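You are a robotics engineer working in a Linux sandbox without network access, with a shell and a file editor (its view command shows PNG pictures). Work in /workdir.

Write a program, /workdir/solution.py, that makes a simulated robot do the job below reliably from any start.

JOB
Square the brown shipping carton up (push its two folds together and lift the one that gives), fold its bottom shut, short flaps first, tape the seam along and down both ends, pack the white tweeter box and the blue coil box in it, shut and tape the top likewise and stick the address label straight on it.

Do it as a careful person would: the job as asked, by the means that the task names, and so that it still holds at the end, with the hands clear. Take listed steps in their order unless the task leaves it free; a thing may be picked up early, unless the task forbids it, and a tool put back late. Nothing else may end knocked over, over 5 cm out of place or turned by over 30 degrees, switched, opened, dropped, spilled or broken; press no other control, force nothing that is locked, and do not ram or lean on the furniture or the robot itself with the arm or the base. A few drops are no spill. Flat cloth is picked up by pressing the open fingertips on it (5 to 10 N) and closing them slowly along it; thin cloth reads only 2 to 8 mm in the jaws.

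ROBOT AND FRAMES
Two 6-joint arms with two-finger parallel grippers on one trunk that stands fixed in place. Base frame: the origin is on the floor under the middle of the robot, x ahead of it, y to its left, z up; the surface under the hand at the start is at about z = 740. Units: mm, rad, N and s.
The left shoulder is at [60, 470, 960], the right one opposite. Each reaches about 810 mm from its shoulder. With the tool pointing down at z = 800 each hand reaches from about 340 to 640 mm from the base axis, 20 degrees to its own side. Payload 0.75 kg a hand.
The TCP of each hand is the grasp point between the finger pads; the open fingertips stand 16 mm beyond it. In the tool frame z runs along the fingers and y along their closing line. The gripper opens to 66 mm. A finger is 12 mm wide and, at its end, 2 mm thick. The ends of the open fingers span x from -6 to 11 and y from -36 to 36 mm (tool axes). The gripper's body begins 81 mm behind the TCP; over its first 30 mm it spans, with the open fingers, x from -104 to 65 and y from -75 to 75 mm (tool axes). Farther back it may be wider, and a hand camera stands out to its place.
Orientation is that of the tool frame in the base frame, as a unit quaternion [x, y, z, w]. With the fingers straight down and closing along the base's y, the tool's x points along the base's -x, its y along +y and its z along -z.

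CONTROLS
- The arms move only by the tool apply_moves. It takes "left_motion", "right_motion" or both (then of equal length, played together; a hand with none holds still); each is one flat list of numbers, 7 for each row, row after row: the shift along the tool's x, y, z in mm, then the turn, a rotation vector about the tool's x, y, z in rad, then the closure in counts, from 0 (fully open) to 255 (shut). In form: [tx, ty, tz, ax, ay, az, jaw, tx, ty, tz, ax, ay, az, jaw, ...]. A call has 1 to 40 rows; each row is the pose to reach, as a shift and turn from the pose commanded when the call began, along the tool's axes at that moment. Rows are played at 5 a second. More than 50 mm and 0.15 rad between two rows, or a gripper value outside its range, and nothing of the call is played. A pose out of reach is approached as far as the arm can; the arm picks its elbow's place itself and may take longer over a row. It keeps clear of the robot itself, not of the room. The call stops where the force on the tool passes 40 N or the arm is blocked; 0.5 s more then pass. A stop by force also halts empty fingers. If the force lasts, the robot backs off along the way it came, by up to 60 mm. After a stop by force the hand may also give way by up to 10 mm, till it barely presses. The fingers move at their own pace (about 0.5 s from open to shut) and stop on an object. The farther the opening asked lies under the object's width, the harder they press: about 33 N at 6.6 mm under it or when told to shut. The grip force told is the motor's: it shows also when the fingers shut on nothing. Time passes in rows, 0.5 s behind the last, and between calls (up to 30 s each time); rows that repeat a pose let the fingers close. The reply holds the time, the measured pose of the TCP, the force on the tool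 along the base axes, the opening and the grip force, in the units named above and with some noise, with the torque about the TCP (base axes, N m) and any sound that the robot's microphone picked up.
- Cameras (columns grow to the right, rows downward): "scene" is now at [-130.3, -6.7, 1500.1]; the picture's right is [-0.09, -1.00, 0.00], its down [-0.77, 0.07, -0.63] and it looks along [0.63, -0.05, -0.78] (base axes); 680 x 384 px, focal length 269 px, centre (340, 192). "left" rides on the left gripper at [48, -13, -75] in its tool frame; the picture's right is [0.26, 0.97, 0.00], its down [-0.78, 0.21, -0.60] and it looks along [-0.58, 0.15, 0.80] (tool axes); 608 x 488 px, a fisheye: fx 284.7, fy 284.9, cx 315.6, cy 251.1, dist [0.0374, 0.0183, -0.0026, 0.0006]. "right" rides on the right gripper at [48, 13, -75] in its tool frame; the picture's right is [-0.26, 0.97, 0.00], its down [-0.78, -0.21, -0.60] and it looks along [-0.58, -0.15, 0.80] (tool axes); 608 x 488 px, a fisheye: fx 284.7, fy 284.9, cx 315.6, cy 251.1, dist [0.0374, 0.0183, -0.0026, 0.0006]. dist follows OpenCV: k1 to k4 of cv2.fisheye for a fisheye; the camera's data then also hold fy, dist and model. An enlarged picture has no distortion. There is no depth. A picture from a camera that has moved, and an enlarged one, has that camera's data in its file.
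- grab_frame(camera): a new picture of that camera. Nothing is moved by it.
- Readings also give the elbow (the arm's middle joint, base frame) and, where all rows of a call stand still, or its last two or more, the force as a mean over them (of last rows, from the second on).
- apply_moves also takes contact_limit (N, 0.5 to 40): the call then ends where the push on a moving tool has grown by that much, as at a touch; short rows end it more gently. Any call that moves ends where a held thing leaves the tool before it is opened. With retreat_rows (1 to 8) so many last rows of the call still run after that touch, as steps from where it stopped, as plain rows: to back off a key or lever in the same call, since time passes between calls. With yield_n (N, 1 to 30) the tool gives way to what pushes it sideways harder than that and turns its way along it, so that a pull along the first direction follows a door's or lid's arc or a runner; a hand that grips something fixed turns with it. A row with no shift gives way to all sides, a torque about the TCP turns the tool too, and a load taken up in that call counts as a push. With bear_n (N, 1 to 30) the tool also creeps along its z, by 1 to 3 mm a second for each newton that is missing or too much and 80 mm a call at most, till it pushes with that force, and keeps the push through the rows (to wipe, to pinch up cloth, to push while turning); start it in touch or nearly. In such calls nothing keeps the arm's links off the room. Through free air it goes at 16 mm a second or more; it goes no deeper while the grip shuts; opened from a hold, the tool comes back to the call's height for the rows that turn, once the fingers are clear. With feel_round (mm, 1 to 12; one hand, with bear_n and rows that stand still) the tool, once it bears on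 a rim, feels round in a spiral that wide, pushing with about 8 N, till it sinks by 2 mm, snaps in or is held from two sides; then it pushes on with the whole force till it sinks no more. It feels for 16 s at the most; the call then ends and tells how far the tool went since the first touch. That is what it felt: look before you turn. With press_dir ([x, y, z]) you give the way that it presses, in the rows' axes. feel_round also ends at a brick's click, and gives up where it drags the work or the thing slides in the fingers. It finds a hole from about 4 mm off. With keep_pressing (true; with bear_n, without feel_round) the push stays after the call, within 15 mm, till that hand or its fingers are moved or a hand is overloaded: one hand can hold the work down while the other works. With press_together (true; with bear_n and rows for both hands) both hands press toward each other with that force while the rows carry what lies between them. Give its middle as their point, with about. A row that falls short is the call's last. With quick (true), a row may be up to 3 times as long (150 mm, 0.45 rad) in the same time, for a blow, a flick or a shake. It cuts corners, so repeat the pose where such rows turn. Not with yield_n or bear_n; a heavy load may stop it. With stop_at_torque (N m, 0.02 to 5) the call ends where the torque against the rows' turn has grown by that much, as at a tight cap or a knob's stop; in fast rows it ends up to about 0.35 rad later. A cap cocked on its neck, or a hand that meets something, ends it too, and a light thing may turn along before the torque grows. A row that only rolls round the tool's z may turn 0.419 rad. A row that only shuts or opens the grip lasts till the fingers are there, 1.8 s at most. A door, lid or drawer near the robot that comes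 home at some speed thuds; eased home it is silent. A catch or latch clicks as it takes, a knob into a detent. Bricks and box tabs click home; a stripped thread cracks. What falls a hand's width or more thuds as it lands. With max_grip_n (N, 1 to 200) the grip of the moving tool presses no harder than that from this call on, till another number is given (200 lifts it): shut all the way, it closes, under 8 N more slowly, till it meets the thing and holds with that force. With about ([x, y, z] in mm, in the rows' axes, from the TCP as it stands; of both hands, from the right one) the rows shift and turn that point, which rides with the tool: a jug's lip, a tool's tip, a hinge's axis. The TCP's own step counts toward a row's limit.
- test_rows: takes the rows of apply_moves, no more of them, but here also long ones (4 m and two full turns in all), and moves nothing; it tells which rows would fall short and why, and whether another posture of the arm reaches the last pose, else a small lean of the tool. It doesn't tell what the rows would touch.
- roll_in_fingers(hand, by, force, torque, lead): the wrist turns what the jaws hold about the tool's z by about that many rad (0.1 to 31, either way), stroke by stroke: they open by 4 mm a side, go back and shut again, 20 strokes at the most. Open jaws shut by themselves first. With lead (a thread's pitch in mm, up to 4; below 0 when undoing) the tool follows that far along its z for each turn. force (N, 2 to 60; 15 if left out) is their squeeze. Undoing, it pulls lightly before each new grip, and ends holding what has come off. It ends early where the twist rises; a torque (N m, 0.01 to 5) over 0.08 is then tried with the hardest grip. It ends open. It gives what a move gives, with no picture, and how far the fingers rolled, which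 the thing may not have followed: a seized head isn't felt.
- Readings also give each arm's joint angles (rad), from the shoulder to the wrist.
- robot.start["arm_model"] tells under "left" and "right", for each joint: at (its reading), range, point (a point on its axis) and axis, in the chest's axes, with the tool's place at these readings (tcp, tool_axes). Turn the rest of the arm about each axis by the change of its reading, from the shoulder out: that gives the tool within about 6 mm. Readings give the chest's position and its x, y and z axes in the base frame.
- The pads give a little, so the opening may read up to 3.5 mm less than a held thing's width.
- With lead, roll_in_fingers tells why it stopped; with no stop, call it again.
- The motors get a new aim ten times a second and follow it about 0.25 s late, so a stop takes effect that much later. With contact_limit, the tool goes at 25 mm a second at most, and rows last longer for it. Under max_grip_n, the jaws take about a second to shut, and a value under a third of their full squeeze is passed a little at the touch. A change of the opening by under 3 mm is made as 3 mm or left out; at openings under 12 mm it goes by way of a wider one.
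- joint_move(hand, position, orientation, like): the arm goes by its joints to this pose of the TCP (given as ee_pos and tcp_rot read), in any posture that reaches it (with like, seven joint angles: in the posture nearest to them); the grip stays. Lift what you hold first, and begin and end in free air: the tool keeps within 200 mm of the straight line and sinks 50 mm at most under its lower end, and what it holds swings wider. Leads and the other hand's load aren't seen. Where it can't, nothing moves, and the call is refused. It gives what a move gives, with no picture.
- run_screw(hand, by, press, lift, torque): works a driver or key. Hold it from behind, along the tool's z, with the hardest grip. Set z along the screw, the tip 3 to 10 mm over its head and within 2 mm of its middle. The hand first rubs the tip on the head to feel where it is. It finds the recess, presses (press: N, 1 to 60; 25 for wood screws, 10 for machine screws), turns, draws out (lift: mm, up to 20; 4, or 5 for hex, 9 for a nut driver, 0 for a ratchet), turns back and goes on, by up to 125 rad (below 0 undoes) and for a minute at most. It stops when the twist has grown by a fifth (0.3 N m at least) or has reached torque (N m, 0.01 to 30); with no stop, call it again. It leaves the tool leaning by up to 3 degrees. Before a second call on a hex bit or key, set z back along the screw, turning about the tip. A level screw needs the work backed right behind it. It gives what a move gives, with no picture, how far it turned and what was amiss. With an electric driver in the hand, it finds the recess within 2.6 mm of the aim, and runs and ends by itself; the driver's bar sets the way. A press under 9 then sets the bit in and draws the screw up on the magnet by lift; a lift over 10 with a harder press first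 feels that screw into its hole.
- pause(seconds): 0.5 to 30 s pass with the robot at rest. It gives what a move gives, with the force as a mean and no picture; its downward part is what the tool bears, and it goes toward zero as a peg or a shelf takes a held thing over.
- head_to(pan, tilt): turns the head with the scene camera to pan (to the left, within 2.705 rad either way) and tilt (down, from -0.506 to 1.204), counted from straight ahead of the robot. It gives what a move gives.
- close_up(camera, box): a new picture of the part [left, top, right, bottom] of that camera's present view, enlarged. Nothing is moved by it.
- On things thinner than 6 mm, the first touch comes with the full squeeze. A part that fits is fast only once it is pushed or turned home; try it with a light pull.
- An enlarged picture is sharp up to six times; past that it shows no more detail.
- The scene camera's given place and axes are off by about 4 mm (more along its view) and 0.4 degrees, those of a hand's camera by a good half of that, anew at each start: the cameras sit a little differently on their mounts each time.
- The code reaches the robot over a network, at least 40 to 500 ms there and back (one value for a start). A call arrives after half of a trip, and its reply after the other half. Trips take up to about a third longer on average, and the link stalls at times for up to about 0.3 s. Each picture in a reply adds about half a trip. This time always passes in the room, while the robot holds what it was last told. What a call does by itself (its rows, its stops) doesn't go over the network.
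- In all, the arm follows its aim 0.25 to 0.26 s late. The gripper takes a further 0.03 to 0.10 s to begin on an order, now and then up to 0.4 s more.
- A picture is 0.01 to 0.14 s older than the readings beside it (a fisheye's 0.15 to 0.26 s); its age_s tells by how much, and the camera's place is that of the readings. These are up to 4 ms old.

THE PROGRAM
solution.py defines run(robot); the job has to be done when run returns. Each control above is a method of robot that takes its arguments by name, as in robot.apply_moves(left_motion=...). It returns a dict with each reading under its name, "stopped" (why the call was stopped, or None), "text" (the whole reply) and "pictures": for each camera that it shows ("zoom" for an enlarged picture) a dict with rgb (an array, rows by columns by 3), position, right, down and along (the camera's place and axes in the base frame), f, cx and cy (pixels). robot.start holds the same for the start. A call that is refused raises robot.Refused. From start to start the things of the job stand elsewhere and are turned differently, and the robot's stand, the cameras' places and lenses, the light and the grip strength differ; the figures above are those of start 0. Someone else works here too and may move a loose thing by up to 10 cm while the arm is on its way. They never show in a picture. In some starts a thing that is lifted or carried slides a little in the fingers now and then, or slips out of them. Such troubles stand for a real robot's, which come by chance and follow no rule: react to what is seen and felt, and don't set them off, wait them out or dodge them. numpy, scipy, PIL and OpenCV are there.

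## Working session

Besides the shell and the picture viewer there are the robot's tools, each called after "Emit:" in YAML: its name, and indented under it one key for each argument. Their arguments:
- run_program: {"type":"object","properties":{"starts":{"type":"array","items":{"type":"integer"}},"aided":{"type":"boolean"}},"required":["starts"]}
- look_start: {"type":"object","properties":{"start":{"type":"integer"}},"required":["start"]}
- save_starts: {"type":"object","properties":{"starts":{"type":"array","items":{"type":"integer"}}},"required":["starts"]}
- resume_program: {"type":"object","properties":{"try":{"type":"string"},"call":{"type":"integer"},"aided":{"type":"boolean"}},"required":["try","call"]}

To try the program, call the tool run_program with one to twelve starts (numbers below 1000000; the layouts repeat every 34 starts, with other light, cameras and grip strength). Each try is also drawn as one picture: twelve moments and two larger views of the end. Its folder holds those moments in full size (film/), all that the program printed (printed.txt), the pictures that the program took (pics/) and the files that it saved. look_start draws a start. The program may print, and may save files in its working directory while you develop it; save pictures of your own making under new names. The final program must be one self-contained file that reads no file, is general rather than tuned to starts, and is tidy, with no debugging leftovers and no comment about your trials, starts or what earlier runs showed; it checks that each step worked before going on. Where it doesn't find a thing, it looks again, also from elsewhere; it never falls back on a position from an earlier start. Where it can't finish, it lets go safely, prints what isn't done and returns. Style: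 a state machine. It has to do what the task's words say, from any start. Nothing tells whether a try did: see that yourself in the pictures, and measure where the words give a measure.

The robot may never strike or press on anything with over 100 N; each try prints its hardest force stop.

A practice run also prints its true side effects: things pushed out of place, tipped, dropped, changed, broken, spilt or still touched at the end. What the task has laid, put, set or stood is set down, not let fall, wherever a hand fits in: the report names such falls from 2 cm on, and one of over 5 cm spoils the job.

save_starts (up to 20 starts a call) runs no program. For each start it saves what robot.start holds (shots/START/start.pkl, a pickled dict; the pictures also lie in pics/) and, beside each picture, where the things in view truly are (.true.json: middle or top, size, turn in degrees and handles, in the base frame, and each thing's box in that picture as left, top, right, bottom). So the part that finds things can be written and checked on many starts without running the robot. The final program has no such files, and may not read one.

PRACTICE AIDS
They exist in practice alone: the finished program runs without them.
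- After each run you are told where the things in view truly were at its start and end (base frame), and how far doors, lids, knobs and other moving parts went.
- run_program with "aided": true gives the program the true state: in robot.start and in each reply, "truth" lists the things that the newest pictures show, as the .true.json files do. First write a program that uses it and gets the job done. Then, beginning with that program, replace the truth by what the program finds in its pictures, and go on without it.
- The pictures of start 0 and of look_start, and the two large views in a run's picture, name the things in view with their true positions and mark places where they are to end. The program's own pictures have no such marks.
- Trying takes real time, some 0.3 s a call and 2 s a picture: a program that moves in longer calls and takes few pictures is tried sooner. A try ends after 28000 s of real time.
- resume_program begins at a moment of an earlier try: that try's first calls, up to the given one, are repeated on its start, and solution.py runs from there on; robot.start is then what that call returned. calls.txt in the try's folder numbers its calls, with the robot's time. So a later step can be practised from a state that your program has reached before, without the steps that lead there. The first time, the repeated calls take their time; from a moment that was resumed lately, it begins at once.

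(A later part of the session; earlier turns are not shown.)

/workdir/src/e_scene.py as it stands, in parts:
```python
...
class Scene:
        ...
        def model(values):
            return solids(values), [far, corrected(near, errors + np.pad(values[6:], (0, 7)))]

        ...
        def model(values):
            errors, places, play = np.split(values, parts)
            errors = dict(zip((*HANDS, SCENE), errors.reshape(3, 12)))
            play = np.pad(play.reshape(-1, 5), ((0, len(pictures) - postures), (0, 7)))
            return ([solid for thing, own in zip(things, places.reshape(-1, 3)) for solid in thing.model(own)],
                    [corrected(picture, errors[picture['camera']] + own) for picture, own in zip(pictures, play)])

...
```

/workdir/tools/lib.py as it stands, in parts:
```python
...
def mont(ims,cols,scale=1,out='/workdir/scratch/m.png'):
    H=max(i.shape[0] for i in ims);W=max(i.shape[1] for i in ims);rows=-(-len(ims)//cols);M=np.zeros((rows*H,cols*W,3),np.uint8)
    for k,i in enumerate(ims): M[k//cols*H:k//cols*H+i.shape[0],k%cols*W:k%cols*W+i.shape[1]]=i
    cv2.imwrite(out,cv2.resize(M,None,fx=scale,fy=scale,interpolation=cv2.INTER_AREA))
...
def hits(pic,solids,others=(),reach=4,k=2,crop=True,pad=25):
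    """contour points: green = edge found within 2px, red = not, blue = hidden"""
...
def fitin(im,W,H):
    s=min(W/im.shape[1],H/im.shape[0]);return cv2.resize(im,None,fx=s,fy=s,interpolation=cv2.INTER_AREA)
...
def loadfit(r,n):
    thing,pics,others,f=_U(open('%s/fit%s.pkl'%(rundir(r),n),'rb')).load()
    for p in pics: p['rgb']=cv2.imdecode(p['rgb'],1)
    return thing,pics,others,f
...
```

Emit:
run_program:
  starts: [20,21,23,26]
  aided: true

```text
start 20: the program ran to its end; ended at 236 s after 101 calls; force stops 0; side effects: none; picture: runs/109_start20/film.png
truly, at the start (base frame, mm): brown shipping carton middle [411.0, -316.0, 742.0], turned -105.0 degrees; white tweeter box middle [319.0, -20.0, 769.0], turned 1.0 degrees; brown shipping carton inside top [368.0, -305.0, 818.0], turned -105.0 degrees; blue coil box middle [409.0, -15.0, 765.0], turned 5.0 degrees; address label middle [512.0, -11.0, 815.0], turned -90.0 degrees; brown shipping carton back bottom flap middle [287.0, -439.0, 751.0], turned to 0.0 degrees (shut 90.0, open 0.0); orange parts tray middle [364.0, -18.0, 746.0], turned 3.0 degrees; brown shipping carton front bottom flap middle [325.0, -294.0, 742.0], turned to 0.0 degrees (shut 90.0, open 0.0); brown shipping carton left bottom flap middle [338.0, -261.0, 748.0], turned to 0.0 degrees (shut 90.0, open 0.0); brown shipping carton back wall middle [373.0, -461.0, 751.0], turned to 178.0 degrees (shut 90.0, open 0.0); brown shipping carton left wall middle [420.0, -282.0, 748.0], turned to 2.0 degrees (shut 90.0, open 0.0); brown shipping carton back top flap middle [459.0, -484.0, 751.0], turned to 0.0 degrees (shut 90.0, open 0.0); label feeder middle [538.0, -11.0, 777.0], turned -90.0 degrees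; brown shipping carton front top flap middle [497.0, -339.0, 742.0], turned to 0.0 degrees (shut 90.0, open 0.0); brown shipping carton left top flap middle [502.0, -304.0, 748.0], turned to 0.0 degrees (shut 90.0, open 0.0); red tape gun middle [420.0, -656.0, 769.0], turned -9.0 degrees
truly, at the end (base frame, mm): brown shipping carton middle [411.0, -310.0, 742.0], turned -105.0 degrees; white tweeter box middle [319.0, -20.0, 769.0], turned 1.0 degrees; brown shipping carton inside top [367.0, -299.0, 819.0], turned -105.0 degrees; blue coil box middle [409.0, -15.0, 765.0], turned 5.0 degrees; address label middle [512.0, -11.0, 815.0], turned -90.0 degrees; red tape gun middle [486.0, -605.0, 769.0], turned 2.0 degrees; orange parts tray middle [364.0, -18.0, 746.0], turned 3.0 degrees; brown shipping carton right wall middle [363.0, -489.0, 744.0], turned to 2.0 degrees (shut 90.0, open 0.0); brown shipping carton right bottom flap middle [281.0, -467.0, 744.0], turned to 0.0 degrees (shut 90.0, open 0.0); brown shipping carton back wall middle [372.0, -455.0, 751.0], turned to 178.0 degrees (shut 90.0, open 0.0); brown shipping carton back top flap middle [457.0, -478.0, 750.0], turned to 0.4 degrees (shut 90.0, open 0.0); brown shipping carton back bottom flap middle [286.0, -432.0, 751.0], turned to 0.0 degrees (shut 90.0, open 0.0); lid middle [-130.0, -730.0, 973.0], turned 90.0 degrees
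truly, parts that move: brown shipping carton back bottom flap turns from 90 (shut) to 0 (open) degrees: 0 at the start, 0 to 0 on the way, 0 at the end; brown shipping carton front bottom flap turns from 90 (shut) to 0 (open) degrees: 0 at the start, 0 to 0 on the way, 0 at the end; brown shipping carton left bottom flap turns from 90 (shut) to 0 (open) degrees: 0 at the start, 0 to 0 on the way, 0 at the end; brown shipping carton back wall turns from 90 (shut) to 0 (open) degrees: 178 at the start, 178 to 178 on the way, 178 at the end; brown shipping carton left wall turns from 90 (shut) to 0 (open) degrees: 2 at the start, 2 to 2 on the way, 2 at the end; brown shipping carton back top flap turns from 90 (shut) to 0 (open) degrees: 0 at the start, 0 to 0.4 on the way, 0.4 at the end; brown shipping carton front top flap turns from 90 (shut) to 0 (open) degrees: 0 at the start, 0 to 0 on the way, 0 at the end; brown shipping carton left top flap turns from 90 (shut) to 0 (open) degrees: 0 at the start, 0 to 0 on the way, 0 at the end
survey 0 | make_room 61 | find_gun 75 | fetch_gun 83 | fetch_gun: there is no room to take the tape gun
find_gun 83 | fetch_gun 89 | fetch_gun: there is no room to take the tape gun
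find_gun 89 | fetch_gun 95 | fetch_gun: there is no room to take the tape gun
find_gun 95 | fetch_gun 101 | fetch_gun: there is no room to take the tape gun
calls 101

start 21: the program ran to its end; ended at 331 s after 151 calls; force stops 0; side effects: none; picture: runs/109_start21/film.png
truly, at the start (base frame, mm): brown shipping carton middle [373.0, -295.0, 742.0], turned -66.0 degrees; white tweeter box middle [354.0, -48.0, 769.0], turned 98.0 degrees; brown shipping carton inside top [332.0, -313.0, 818.0], turned -66.0 degrees; blue coil box middle [339.0, 40.0, 765.0], turned 102.0 degrees; address label middle [510.0, 22.0, 815.0], turned -74.0 degrees; orange parts tray middle [347.0, -4.0, 746.0], turned 100.0 degrees; brown shipping carton back wall middle [433.0, -433.0, 751.0], turned to 178.0 degrees (shut 90.0, open 0.0); brown shipping carton back bottom flap middle [351.0, -468.0, 751.0], turned to 0.0 degrees (shut 90.0, open 0.0); brown shipping carton front bottom flap middle [291.0, -331.0, 742.0], turned to 0.0 degrees (shut 90.0, open 0.0); brown shipping carton left bottom flap middle [281.0, -297.0, 748.0], turned to 0.0 degrees (shut 90.0, open 0.0); brown shipping carton left wall middle [359.0, -263.0, 748.0], turned to 2.0 degrees (shut 90.0, open 0.0); label feeder middle [535.0, 29.0, 777.0], turned -74.0 degrees; brown shipping carton back top flap middle [514.0, -397.0, 751.0], turned to 0.0 degrees (shut 90.0, open 0.0); brown shipping carton front top flap middle [454.0, -260.0, 742.0], turned to 0.0 degrees (shut 90.0, open 0.0); brown shipping carton left top flap middle [437.0, -229.0, 748.0], turned to 0.0 degrees (shut 90.0, open 0.0); red tape gun middle [446.0, -665.0, 769.0], turned 15.0 degrees
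truly, at the end (base frame, mm): brown shipping carton middle [363.0, -286.0, 742.0], turned -63.0 degrees; white tweeter box middle [354.0, -48.0, 769.0], turned 98.0 degrees; brown shipping carton inside top [323.0, -306.0, 818.0], turned -63.0 degrees; blue coil box middle [339.0, 40.0, 765.0], turned 102.0 degrees; address label middle [510.0, 22.0, 815.0], turned -74.0 degrees; red tape gun middle [396.0, -608.0, 767.0], turned 20.0 degrees; orange parts tray middle [347.0, -4.0, 746.0], turned 100.0 degrees; brown shipping carton back bottom flap middle [350.0, -460.0, 751.0], turned to 0.0 degrees (shut 90.0, open 0.0); lid middle [-130.0, -730.0, 973.0], turned 90.0 degrees; label feeder middle [535.0, 29.0, 777.0], turned -74.0 degrees
truly, parts that move: brown shipping carton back wall turns from 90 (shut) to 0 (open) degrees: 178 at the start, 178 to 178 on the way, 178 at the end; brown shipping carton back bottom flap turns from 90 (shut) to 0 (open) degrees: 0 at the start, 0 to 0 on the way, 0 at the end; brown shipping carton front bottom flap turns from 90 (shut) to 0 (open) degrees: 0 at the start, 0 to 0 on the way, -0 at the end; brown shipping carton left bottom flap turns from 90 (shut) to 0 (open) degrees: 0 at the start, 0 to 0 on the way, 0 at the end; brown shipping carton left wall turns from 90 (shut) to 0 (open) degrees: 2 at the start, 2 to 2 on the way, 2 at the end; brown shipping carton back top flap turns from 90 (shut) to 0 (open) degrees: 0 at the start, 0 to 0 on the way, 0 at the end; brown shipping carton front top flap turns from 90 (shut) to 0 (open) degrees: 0 at the start, 0 to 0 on the way, 0 at the end; brown shipping carton left top flap turns from 90 (shut) to 0 (open) degrees: 0 at the start, 0 to 0 on the way, 0 at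 the end
survey 0 | make_room 61 | find_gun 75 | find_gun: the tape gun cannot be found
find_gun 83 | fetch_gun 89 | fetch_gun: the tape gun does not stay in its place
find_gun 118 | fetch_gun 124 | fetch_gun: the tape gun does not stay in its place
find_gun 145 | find_gun: the tape gun cannot be found
calls 151

start 23: the program ran to its end; ended at 309 s after 168 calls; force stops 0; side effects: none; picture: runs/109_start23/film.png
truly, at the start (base frame, mm): brown shipping carton middle [374.0, -306.0, 742.0], turned -80.0 degrees; white tweeter box middle [300.0, -64.0, 769.0], turned 1.0 degrees; brown shipping carton inside top [330.0, -313.0, 818.0], turned -80.0 degrees; blue coil box middle [390.0, -60.0, 765.0], turned 5.0 degrees; address label middle [527.0, 36.0, 815.0], turned -88.0 degrees; orange parts tray middle [345.0, -62.0, 746.0], turned 3.0 degrees; brown shipping carton back bottom flap middle [311.0, -469.0, 751.0], turned to 0.0 degrees (shut 90.0, open 0.0); brown shipping carton back wall middle [399.0, -454.0, 751.0], turned to 178.0 degrees (shut 90.0, open 0.0); brown shipping carton front bottom flap middle [286.0, -321.0, 742.0], turned to 0.0 degrees (shut 90.0, open 0.0); brown shipping carton back top flap middle [487.0, -439.0, 751.0], turned to 0.0 degrees (shut 90.0, open 0.0); brown shipping carton left bottom flap middle [284.0, -285.0, 748.0], turned to 0.0 degrees (shut 90.0, open 0.0); brown shipping carton left wall middle [368.0, -271.0, 748.0], turned to 2.0 degrees (shut 90.0, open 0.0); brown shipping carton left top flap middle [452.0, -257.0, 748.0], turned to 0.0 degrees (shut 90.0, open 0.0); label feeder middle [553.0, 37.0, 777.0], turned -88.0 degrees; red tape gun middle [483.0, -671.0, 769.0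], turned 10.0 degrees
truly, at the end (base frame, mm): brown shipping carton middle [374.0, -306.0, 742.0], turned -80.0 degrees; white tweeter box middle [300.0, -64.0, 769.0], turned 1.0 degrees; brown shipping carton inside top [330.0, -313.0, 818.0], turned -80.0 degrees; blue coil box middle [390.0, -60.0, 765.0], turned 5.0 degrees; address label middle [527.0, 36.0, 815.0], turned -88.0 degrees; red tape gun middle [466.0, -945.0, 789.0], turned -10.0 degrees; brown shipping carton right bottom flap middle [321.0, -502.0, 744.0], turned to -0.0 degrees (shut 90.0, open 0.0); brown shipping carton back bottom flap middle [311.0, -469.0, 751.0], turned to 0.0 degrees (shut 90.0, open 0.0); brown shipping carton right wall middle [405.0, -489.0, 744.0], turned to 2.0 degrees (shut 90.0, open 0.0); brown shipping carton back wall middle [399.0, -454.0, 751.0], turned to 178.0 degrees (shut 90.0, open 0.0); orange parts tray middle [345.0, -62.0, 746.0], turned 3.0 degrees; lid middle [-130.0, -730.0, 973.0], turned 90.0 degrees
truly, parts that move: brown shipping carton back bottom flap turns from 90 (shut) to 0 (open) degrees: 0 at the start, 0 to 0 on the way, 0 at the end; brown shipping carton back wall turns from 90 (shut) to 0 (open) degrees: 178 at the start, 178 to 178 on the way, 178 at the end; brown shipping carton front bottom flap turns from 90 (shut) to 0 (open) degrees: 0 at the start, 0 to 0 on the way, 0 at the end; brown shipping carton back top flap turns from 90 (shut) to 0 (open) degrees: 0 at the start, 0 to 0 on the way, 0 at the end; brown shipping carton left bottom flap turns from 90 (shut) to 0 (open) degrees: 0 at the start, 0 to 0 on the way, 0 at the end; brown shipping carton left wall turns from 90 (shut) to 0 (open) degrees: 2 at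 the start, 2 to 2 on the way, 2 at the end; brown shipping carton left top flap turns from 90 (shut) to 0 (open) degrees: 0 at the start, 0 to 0 on the way, 0 at the end; brown shipping carton front top flap turns from 90 (shut) to 0 (open) degrees: 0 at the start, 0 to 0 on the way, 0 at the end
survey 0 | make_room 61 | find_gun 74 | topple_gun 82 | find_gun 88 | topple_gun 95 | find_gun 101 | topple_gun 108 | find_gun 114 | topple_gun 121 | topple_gun: the tape gun is out of reach
find_gun 122 | topple_gun 128 | topple_gun: the tape gun is out of reach
find_gun 134 | topple_gun 140 | topple_gun: the tape gun is out of reach
find_gun 156 | topple_gun 162 | topple_gun: the tape gun is out of reach
calls 168

start 26: the program ran to its end; ended at 488 s after 237 calls; force stops 0; side effects: none; picture: runs/109_start26/film.png
truly, at the start (base frame, mm): brown shipping carton middle [393.0, -358.0, 742.0], turned -110.0 degrees; white tweeter box middle [338.0, -11.0, 769.0], turned -75.0 degrees; brown shipping carton inside top [352.0, -343.0, 818.0], turned -110.0 degrees; blue coil box middle [364.0, -97.0, 765.0], turned -71.0 degrees; address label middle [519.0, 7.0, 815.0], turned -86.0 degrees; brown shipping carton back bottom flap middle [258.0, -468.0, 751.0], turned to 0.0 degrees (shut 90.0, open 0.0); brown shipping carton back wall middle [341.0, -499.0, 751.0], turned to 178.0 degrees (shut 90.0, open 0.0); brown shipping carton front bottom flap middle [310.0, -327.0, 742.0], turned to 0.0 degrees (shut 90.0, open 0.0); brown shipping carton left bottom flap middle [326.0, -296.0, 748.0], turned to 0.0 degrees (shut 90.0, open 0.0); brown shipping carton left wall middle [406.0, -326.0, 748.0], turned to 2.0 degrees (shut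 90.0, open 0.0); brown shipping carton back top flap middle [424.0, -530.0, 751.0], turned to 0.0 degrees (shut 90.0, open 0.0); orange parts tray middle [351.0, -54.0, 746.0], turned -73.0 degrees; brown shipping carton front top flap middle [477.0, -389.0, 742.0], turned to 0.0 degrees (shut 90.0, open 0.0); brown shipping carton left top flap middle [485.0, -355.0, 748.0], turned to 0.0 degrees (shut 90.0, open 0.0); label feeder middle [545.0, 9.0, 777.0], turned -86.0 degrees; red tape gun middle [482.0, -689.0, 769.0], turned -1.0 degrees
truly, at the end (base frame, mm): brown shipping carton middle [393.0, -358.0, 742.0], turned -110.0 degrees; white tweeter box middle [338.0, -11.0, 769.0], turned -75.0 degrees; brown shipping carton inside top [352.0, -343.0, 818.0], turned -110.0 degrees; blue coil box middle [364.0, -97.0, 765.0], turned -71.0 degrees; address label middle [519.0, 7.0, 815.0], turned -86.0 degrees; red tape gun middle [415.0, -953.0, 789.0], turned -30.0 degrees; brown shipping carton right wall middle [329.0, -532.0, 744.0], turned to 2.0 degrees (shut 90.0, open 0.0); brown shipping carton right top flap middle [408.0, -561.0, 744.0], turned to -0.0 degrees (shut 90.0, open 0.0); brown shipping carton back wall middle [341.0, -499.0, 751.0], turned to 178.0 degrees (shut 90.0, open 0.0); brown shipping carton back top flap middle [424.0, -530.0, 751.0], turned to 0.0 degrees (shut 90.0, open 0.0); brown shipping carton right bottom flap middle [249.0, -502.0, 744.0], turned to -0.0 degrees (shut 90.0, open 0.0); brown shipping carton back bottom flap middle [258.0, -468.0, 751.0], turned to 0.0 degrees (shut 90.0, open 0.0); orange parts tray middle [351.0, -54.0, 746.0], turned -73.0 degrees; lid middle [-130.0, -730.0, 973.0], turned 90.0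 degrees
truly, parts that move: brown shipping carton back bottom flap turns from 90 (shut) to 0 (open) degrees: 0 at the start, 0 to 0 on the way, 0 at the end; brown shipping carton back wall turns from 90 (shut) to 0 (open) degrees: 178 at the start, 178 to 178 on the way, 178 at the end; brown shipping carton front bottom flap turns from 90 (shut) to 0 (open) degrees: 0 at the start, 0 to 0 on the way, 0 at the end; brown shipping carton left bottom flap turns from 90 (shut) to 0 (open) degrees: 0 at the start, 0 to 0 on the way, 0 at the end; brown shipping carton left wall turns from 90 (shut) to 0 (open) degrees: 2 at the start, 2 to 2 on the way, 2 at the end; brown shipping carton back top flap turns from 90 (shut) to 0 (open) degrees: 0 at the start, 0 to 0 on the way, 0 at the end; brown shipping carton front top flap turns from 90 (shut) to 0 (open) degrees: 0 at the start, 0 to 0 on the way, 0 at the end; brown shipping carton left top flap turns from 90 (shut) to 0 (open) degrees: 0 at the start, 0 to 0 on the way, 0 at the end
survey 0 | make_room 61 | find_gun 75 | topple_gun 83 | find_gun 89 | topple_gun 96 | find_gun 102 | topple_gun 109 | find_gun 115 | topple_gun 122 | find_gun 128 | topple_gun 135 | topple_gun: the tape gun does not stay in its place
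find_gun 156 | topple_gun 162 | topple_gun: the tape gun does not stay in its place
find_gun 183 | topple_gun 189 | topple_gun: the tape gun does not stay in its place
find_gun 210 | topple_gun 216 | topple_gun: the tape gun does not stay in its place
calls 237
```

```bash
cd /workdir; for s in 20 21 23 26; do echo == $s; awk '/DROP/{p=1} p' runs/109_start$s/log.txt | grep -v "^  m" | cut -c1-170 | head -32; done
```

```text
== 20
DROP 3
STATE find_gun 75 t=212
  see 79 tape g 390,-586,2 0.48/25 
  see 80 tape g 392,-589,0 0.74/35 
  see 81 tape g 360,-582,146 0.00/0 
  see 82 tape g 292,-481,-103 0.58/26 
TELL {'roll': 180, 'pitch': 0} 392,-589,0 true [[392.0, -590.0, 769.0]] 2.0 180
STATE fetch_gun 83 t=0
STATE find_gun 83 t=0
  see 85 tape g 390,-586,2 0.49/26 
  see 86 tape g 391,-588,1 0.72/33 
  see 87 tape g 361,-582,144 0.00/0 
  see 88 tape g 294,-482,-100 0.64/29 
TELL {'roll': 180, 'pitch': 0} 391,-588,1 true [[392.0, -590.0, 769.0]] 2.0 180
STATE fetch_gun 89 t=0
STATE find_gun 89 t=0
  see 91 tape g 389,-586,2 0.48/25 
  see 92 tape g 395,-588,0 0.71/32 
  see 93 tape g 360,-581,143 0.00/0 
  see 94 tape g 292,-481,-103 0.58/26 
TELL {'roll': 180, 'pitch': 0} 395,-588,0 true [[392.0, -590.0, 769.0]] 2.0 180
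STATE fetch_gun 95 t=0
STATE find_gun 95 t=0
  see 97 tape g 388,-587,-2 0.48/26 
  see 98 tape g 391,-588,1 0.72/34 
  see 99 tape g 361,-582,146 0.00/0 
  see 100 tape g 292,-481,-103 0.55/22 
TELL {'roll': 180, 'pitch': 0} 391,-588,1 true [[392.0, -590.0, 769.0]] 2.0 180
STATE fetch_gun 101 t=0
== 21
DROP 3
STATE find_gun 75 t=184
  see 79 tape g 341,-678,31 0.35/18 
  see 80 tape g 351,-676,28 0.47/22 
  see 81 tape g 339,-677,56 0.41/20 
  see 82 tape g 258,-460,44 0.00/0 
TELL {'roll': 0, 'pitch': 0} 341,-678,31 true [[345.0, -683.0, 761.0]] 35.0 174
STATE find_gun 83 t=0
  see 85 tape g 342,-676,31 0.40/21 
  see 86 tape g 350,-676,28 0.53/26 
  see 87 tape g 337,-674,56 0.41/21 
  see 88 tape g 253,-455,44 0.00/0 
TELL {'roll': 180, 'pitch': 0} 350,-676,28 true [[345.0, -684.0, 761.0]] 34.0 176
STATE fetch_gun 89 t=0
  see 90 tape g 350,-675,27 0.49/24 
  see 92 tape g 349,-676,28 0.54/26 
  see 95 tape g 347,-673,28 0.42/34 
  see 97 tape g 345,-668,26 0.48/24 
  see 99 tape g 336,-671,29 0.50/24 
  see 100 tape g 343,-670,27 0.63/31 
  see 103 tape g 342,-665,25 0.36/29 
  see 105 tape g 338,-664,25 0.65/33 
  see 108 tape g 338,-665,26 0.38/24 
  see 110 tape g 326,-657,26 0.50/24 
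  see 112 tape g 334,-655,22 0.46/21 
  see 113 tape g 332,-657,24 0.65/31 
  see 116 tape g 333,-656,24 0.33/22 
  see 118 tape g 327,-649,22 0.64/29 
STATE find_gun 118 t=0
  see 120 tape g 319,-649,24 0.37/19 
  see 121 tape g 326,-649,22 0.63/29 
  see 122 tape g 333,-638,181 0.50/16 
== 23
DROP 3
STATE find_gun 74 t=178
  see 78 tape g 359,-843,-2 0.48/29 
  see 79 tape g 363,-846,-2 0.39/20 
  see 80 tape g 349,-840,22 0.72/46 
  see 81 tape g 369,-643,-66 0.28/17 
TELL {'roll': -90, 'pitch': -20.6} 349,-840,22 true [[354.0, -840.0, 772.0]] 23.0 90
STATE topple_gun 82 t=0
  see 83 tape g 349,-840,22 0.73/45 
  see 86 tape g 350,-841,22 0.66/69 
STATE find_gun 88 t=201
  see 91 tape g 377,-870,-13 0.43/25 
  see 92 tape g 379,-873,-13 0.35/18 
  see 93 tape g 360,-863,9 0.70/40 
  see 94 tape g 279,-712,-105 0.14/8 
TELL {'roll': -90, 'pitch': -20.6} 360,-863,9 true [[364.0, -862.0, 772.0]] 10.0 90
STATE topple_gun 95 t=0
  see 96 tape g 360,-863,9 0.72/41 
  see 99 tape g 362,-863,9 0.56/53 
STATE find_gun 101 t=222
  see 104 tape g 387,-905,-21 0.41/23 
  see 105 tape g 389,-909,-21 0.36/18 
  see 106 tape g 367,-894,-1 0.69/40 
  see 107 tape g 269,-735,-101 0.35/20 
TELL {'roll': -90, 'pitch': -20.6} 367,-894,-1 true [[372.0, -893.0, 772.0]] 0.0 90
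STATE topple_gun 108 t=0
  see 109 tape g 368,-895,-1 0.72/42 
  see 112 tape g 370,-895,-2 0.57/46 
STATE find_gun 114 t=244
  see 117 tape g 391,-946,-27 0.41/24 
  see 118 tape g 391,-949,-28 0.37/19 
  see 119 tape g 372,-933,-10 0.69/40 
== 26
DROP 3
STATE find_gun 75 t=194
  see 79 tape g 352,-792,-6 0.43/26 
  see 80 tape g 356,-796,-6 0.37/19 
  see 81 tape g 339,-788,16 0.67/43 
  see 82 tape g 536,-753,174 0.24/15 
TELL {'roll': -90, 'pitch': -20.6} 339,-788,16 true [[336.0, -791.0, 772.0]] 17.0 90
STATE topple_gun 83 t=0
  see 84 tape g 339,-788,16 0.64/41 
  see 87 tape g 342,-789,15 0.68/76 
STATE find_gun 89 t=218
  see 92 tape g 366,-821,-16 0.44/26 
  see 93 tape g 368,-824,-16 0.37/20 
  see 94 tape g 349,-813,3 0.76/41 
  see 95 tape g 241,-664,-102 0.29/16 
TELL {'roll': -90, 'pitch': -20.6} 349,-813,3 true [[345.0, -815.0, 772.0]] 4.0 90
STATE topple_gun 96 t=0
  see 97 tape g 349,-813,3 0.73/41 
  see 100 tape g 352,-813,3 0.65/63 
STATE find_gun 102 t=242
  see 105 tape g 369,-848,-25 0.45/27 
  see 106 tape g 371,-852,-26 0.38/21 
  see 107 tape g 355,-838,-11 0.71/40 
  see 108 tape g 244,-674,-86 0.31/17 
TELL {'roll': -90, 'pitch': -20.6} 355,-838,-11 true [[347.0, -837.0, 772.0]] -10.0 90
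STATE topple_gun 109 t=0
  see 110 tape g 353,-837,-10 0.77/43 
  see 113 tape g 356,-838,-11 0.54/50 
STATE find_gun 115 t=267
  see 118 tape g 366,-887,-36 0.39/27 
  see 119 tape g 370,-889,-32 0.43/26 
  see 120 tape g 352,-873,-20 0.69/45 
```

View /workdir/runs/109_start23/film.png

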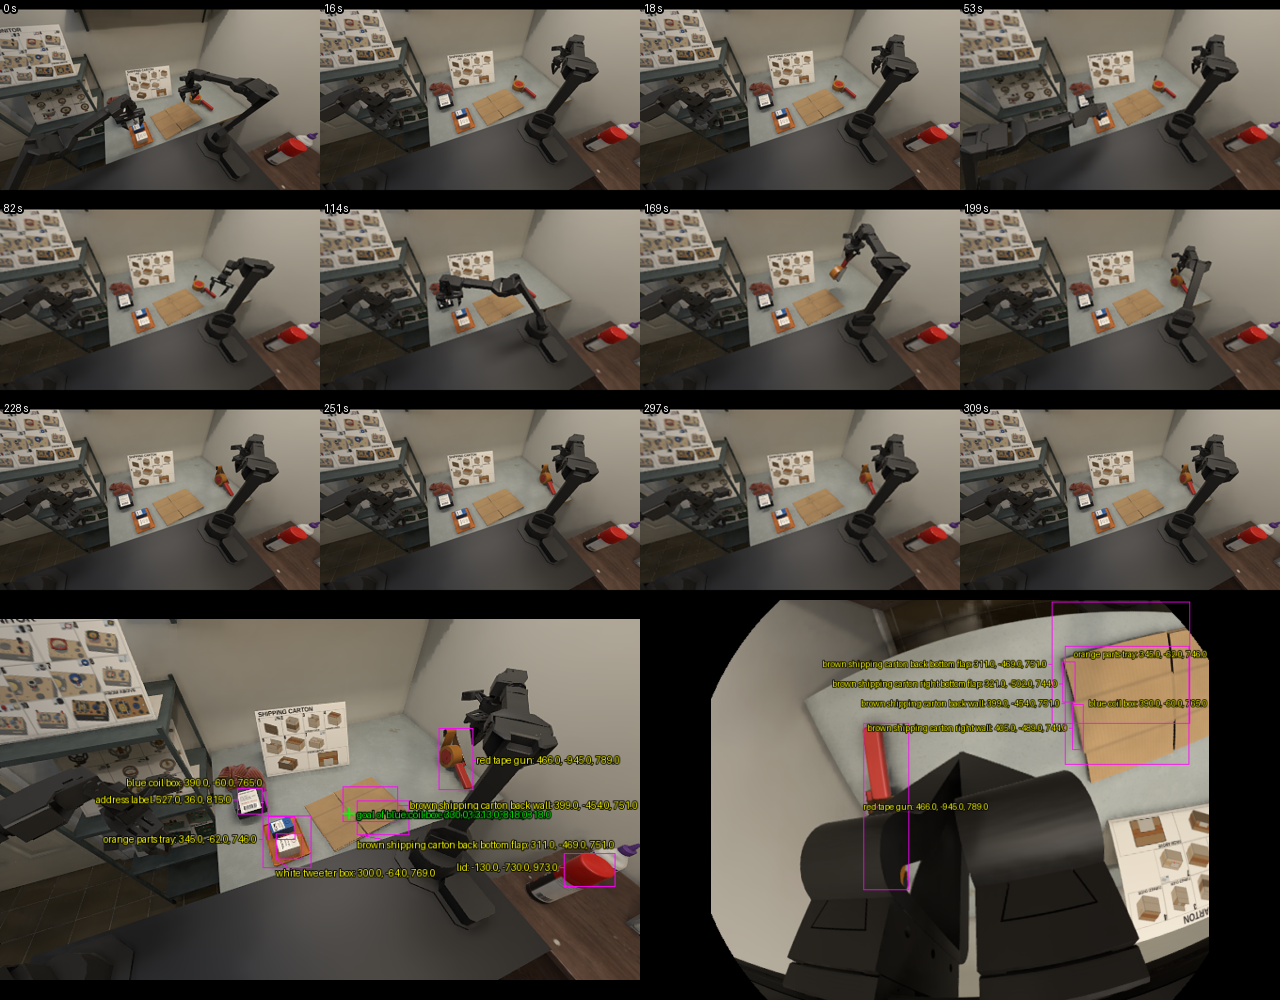

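```bash
cd /workdir; cat tools/sf.py; python3 - <<'E'
import sys; sys.path.insert(0,'tools')
from lib import *
ims=[]
for r,n in (('109_start21',86),('109_start21',95),('109_start20',80),('109_start23',86)):
    thing,pics,others,f=loadfit(r,n)
    for p in pics:
        S=thing.model(f.values); ims.append(fitin(hits(p,S,others,pad=40),520,380))
mont(ims,3)
E
grep -h "^  m" runs/109_start23/log.txt | sed -n '28,36p'
```

```text
"""sf.py RUN N[w].. : show saved fits (w = wire frame)"""
from lib import *
ims=[]
for n in sys.argv[2:]:
    thing,pics,others,f=loadfit(sys.argv[1],n.rstrip('w'))
    for p in pics: ims.append(fitin(wire(p,thing.model(f.values)) if n.endswith('w') else hits(p,thing.model(f.values),others),660,420))
mont(ims,2 if len(ims)<5 else 3,1 if len(ims)<5 else 0.75)
  m 75 l 241,233,1028 lag 1,4,4 g66 F-6,10,-5
  m 76 r 302,-740,1044 lag 2,0,0 g66 F10,-11,4
  m 84 r 440,-721,940 lag -0,-1,-0 g0 F-6,3,1
  m 88 r 473,-805,941 lag -2,-2,1 g0 F-2,0,-8
  m 89 r 298,-741,1045 lag -2,-1,1 g0 F6,-4,-1
  m 97 r 475,-767,937 lag -1,1,-3 g0 F-13,10,-1
  m 101 r 490,-858,940 lag -2,-1,-0 g0 F-1,-0,-9
  m 102 r 299,-741,1046 lag -1,-1,2 g0 F10,-11,3
  m 110 r 497,-822,938 lag -3,-1,-2 g0 F-11,11,-1
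```

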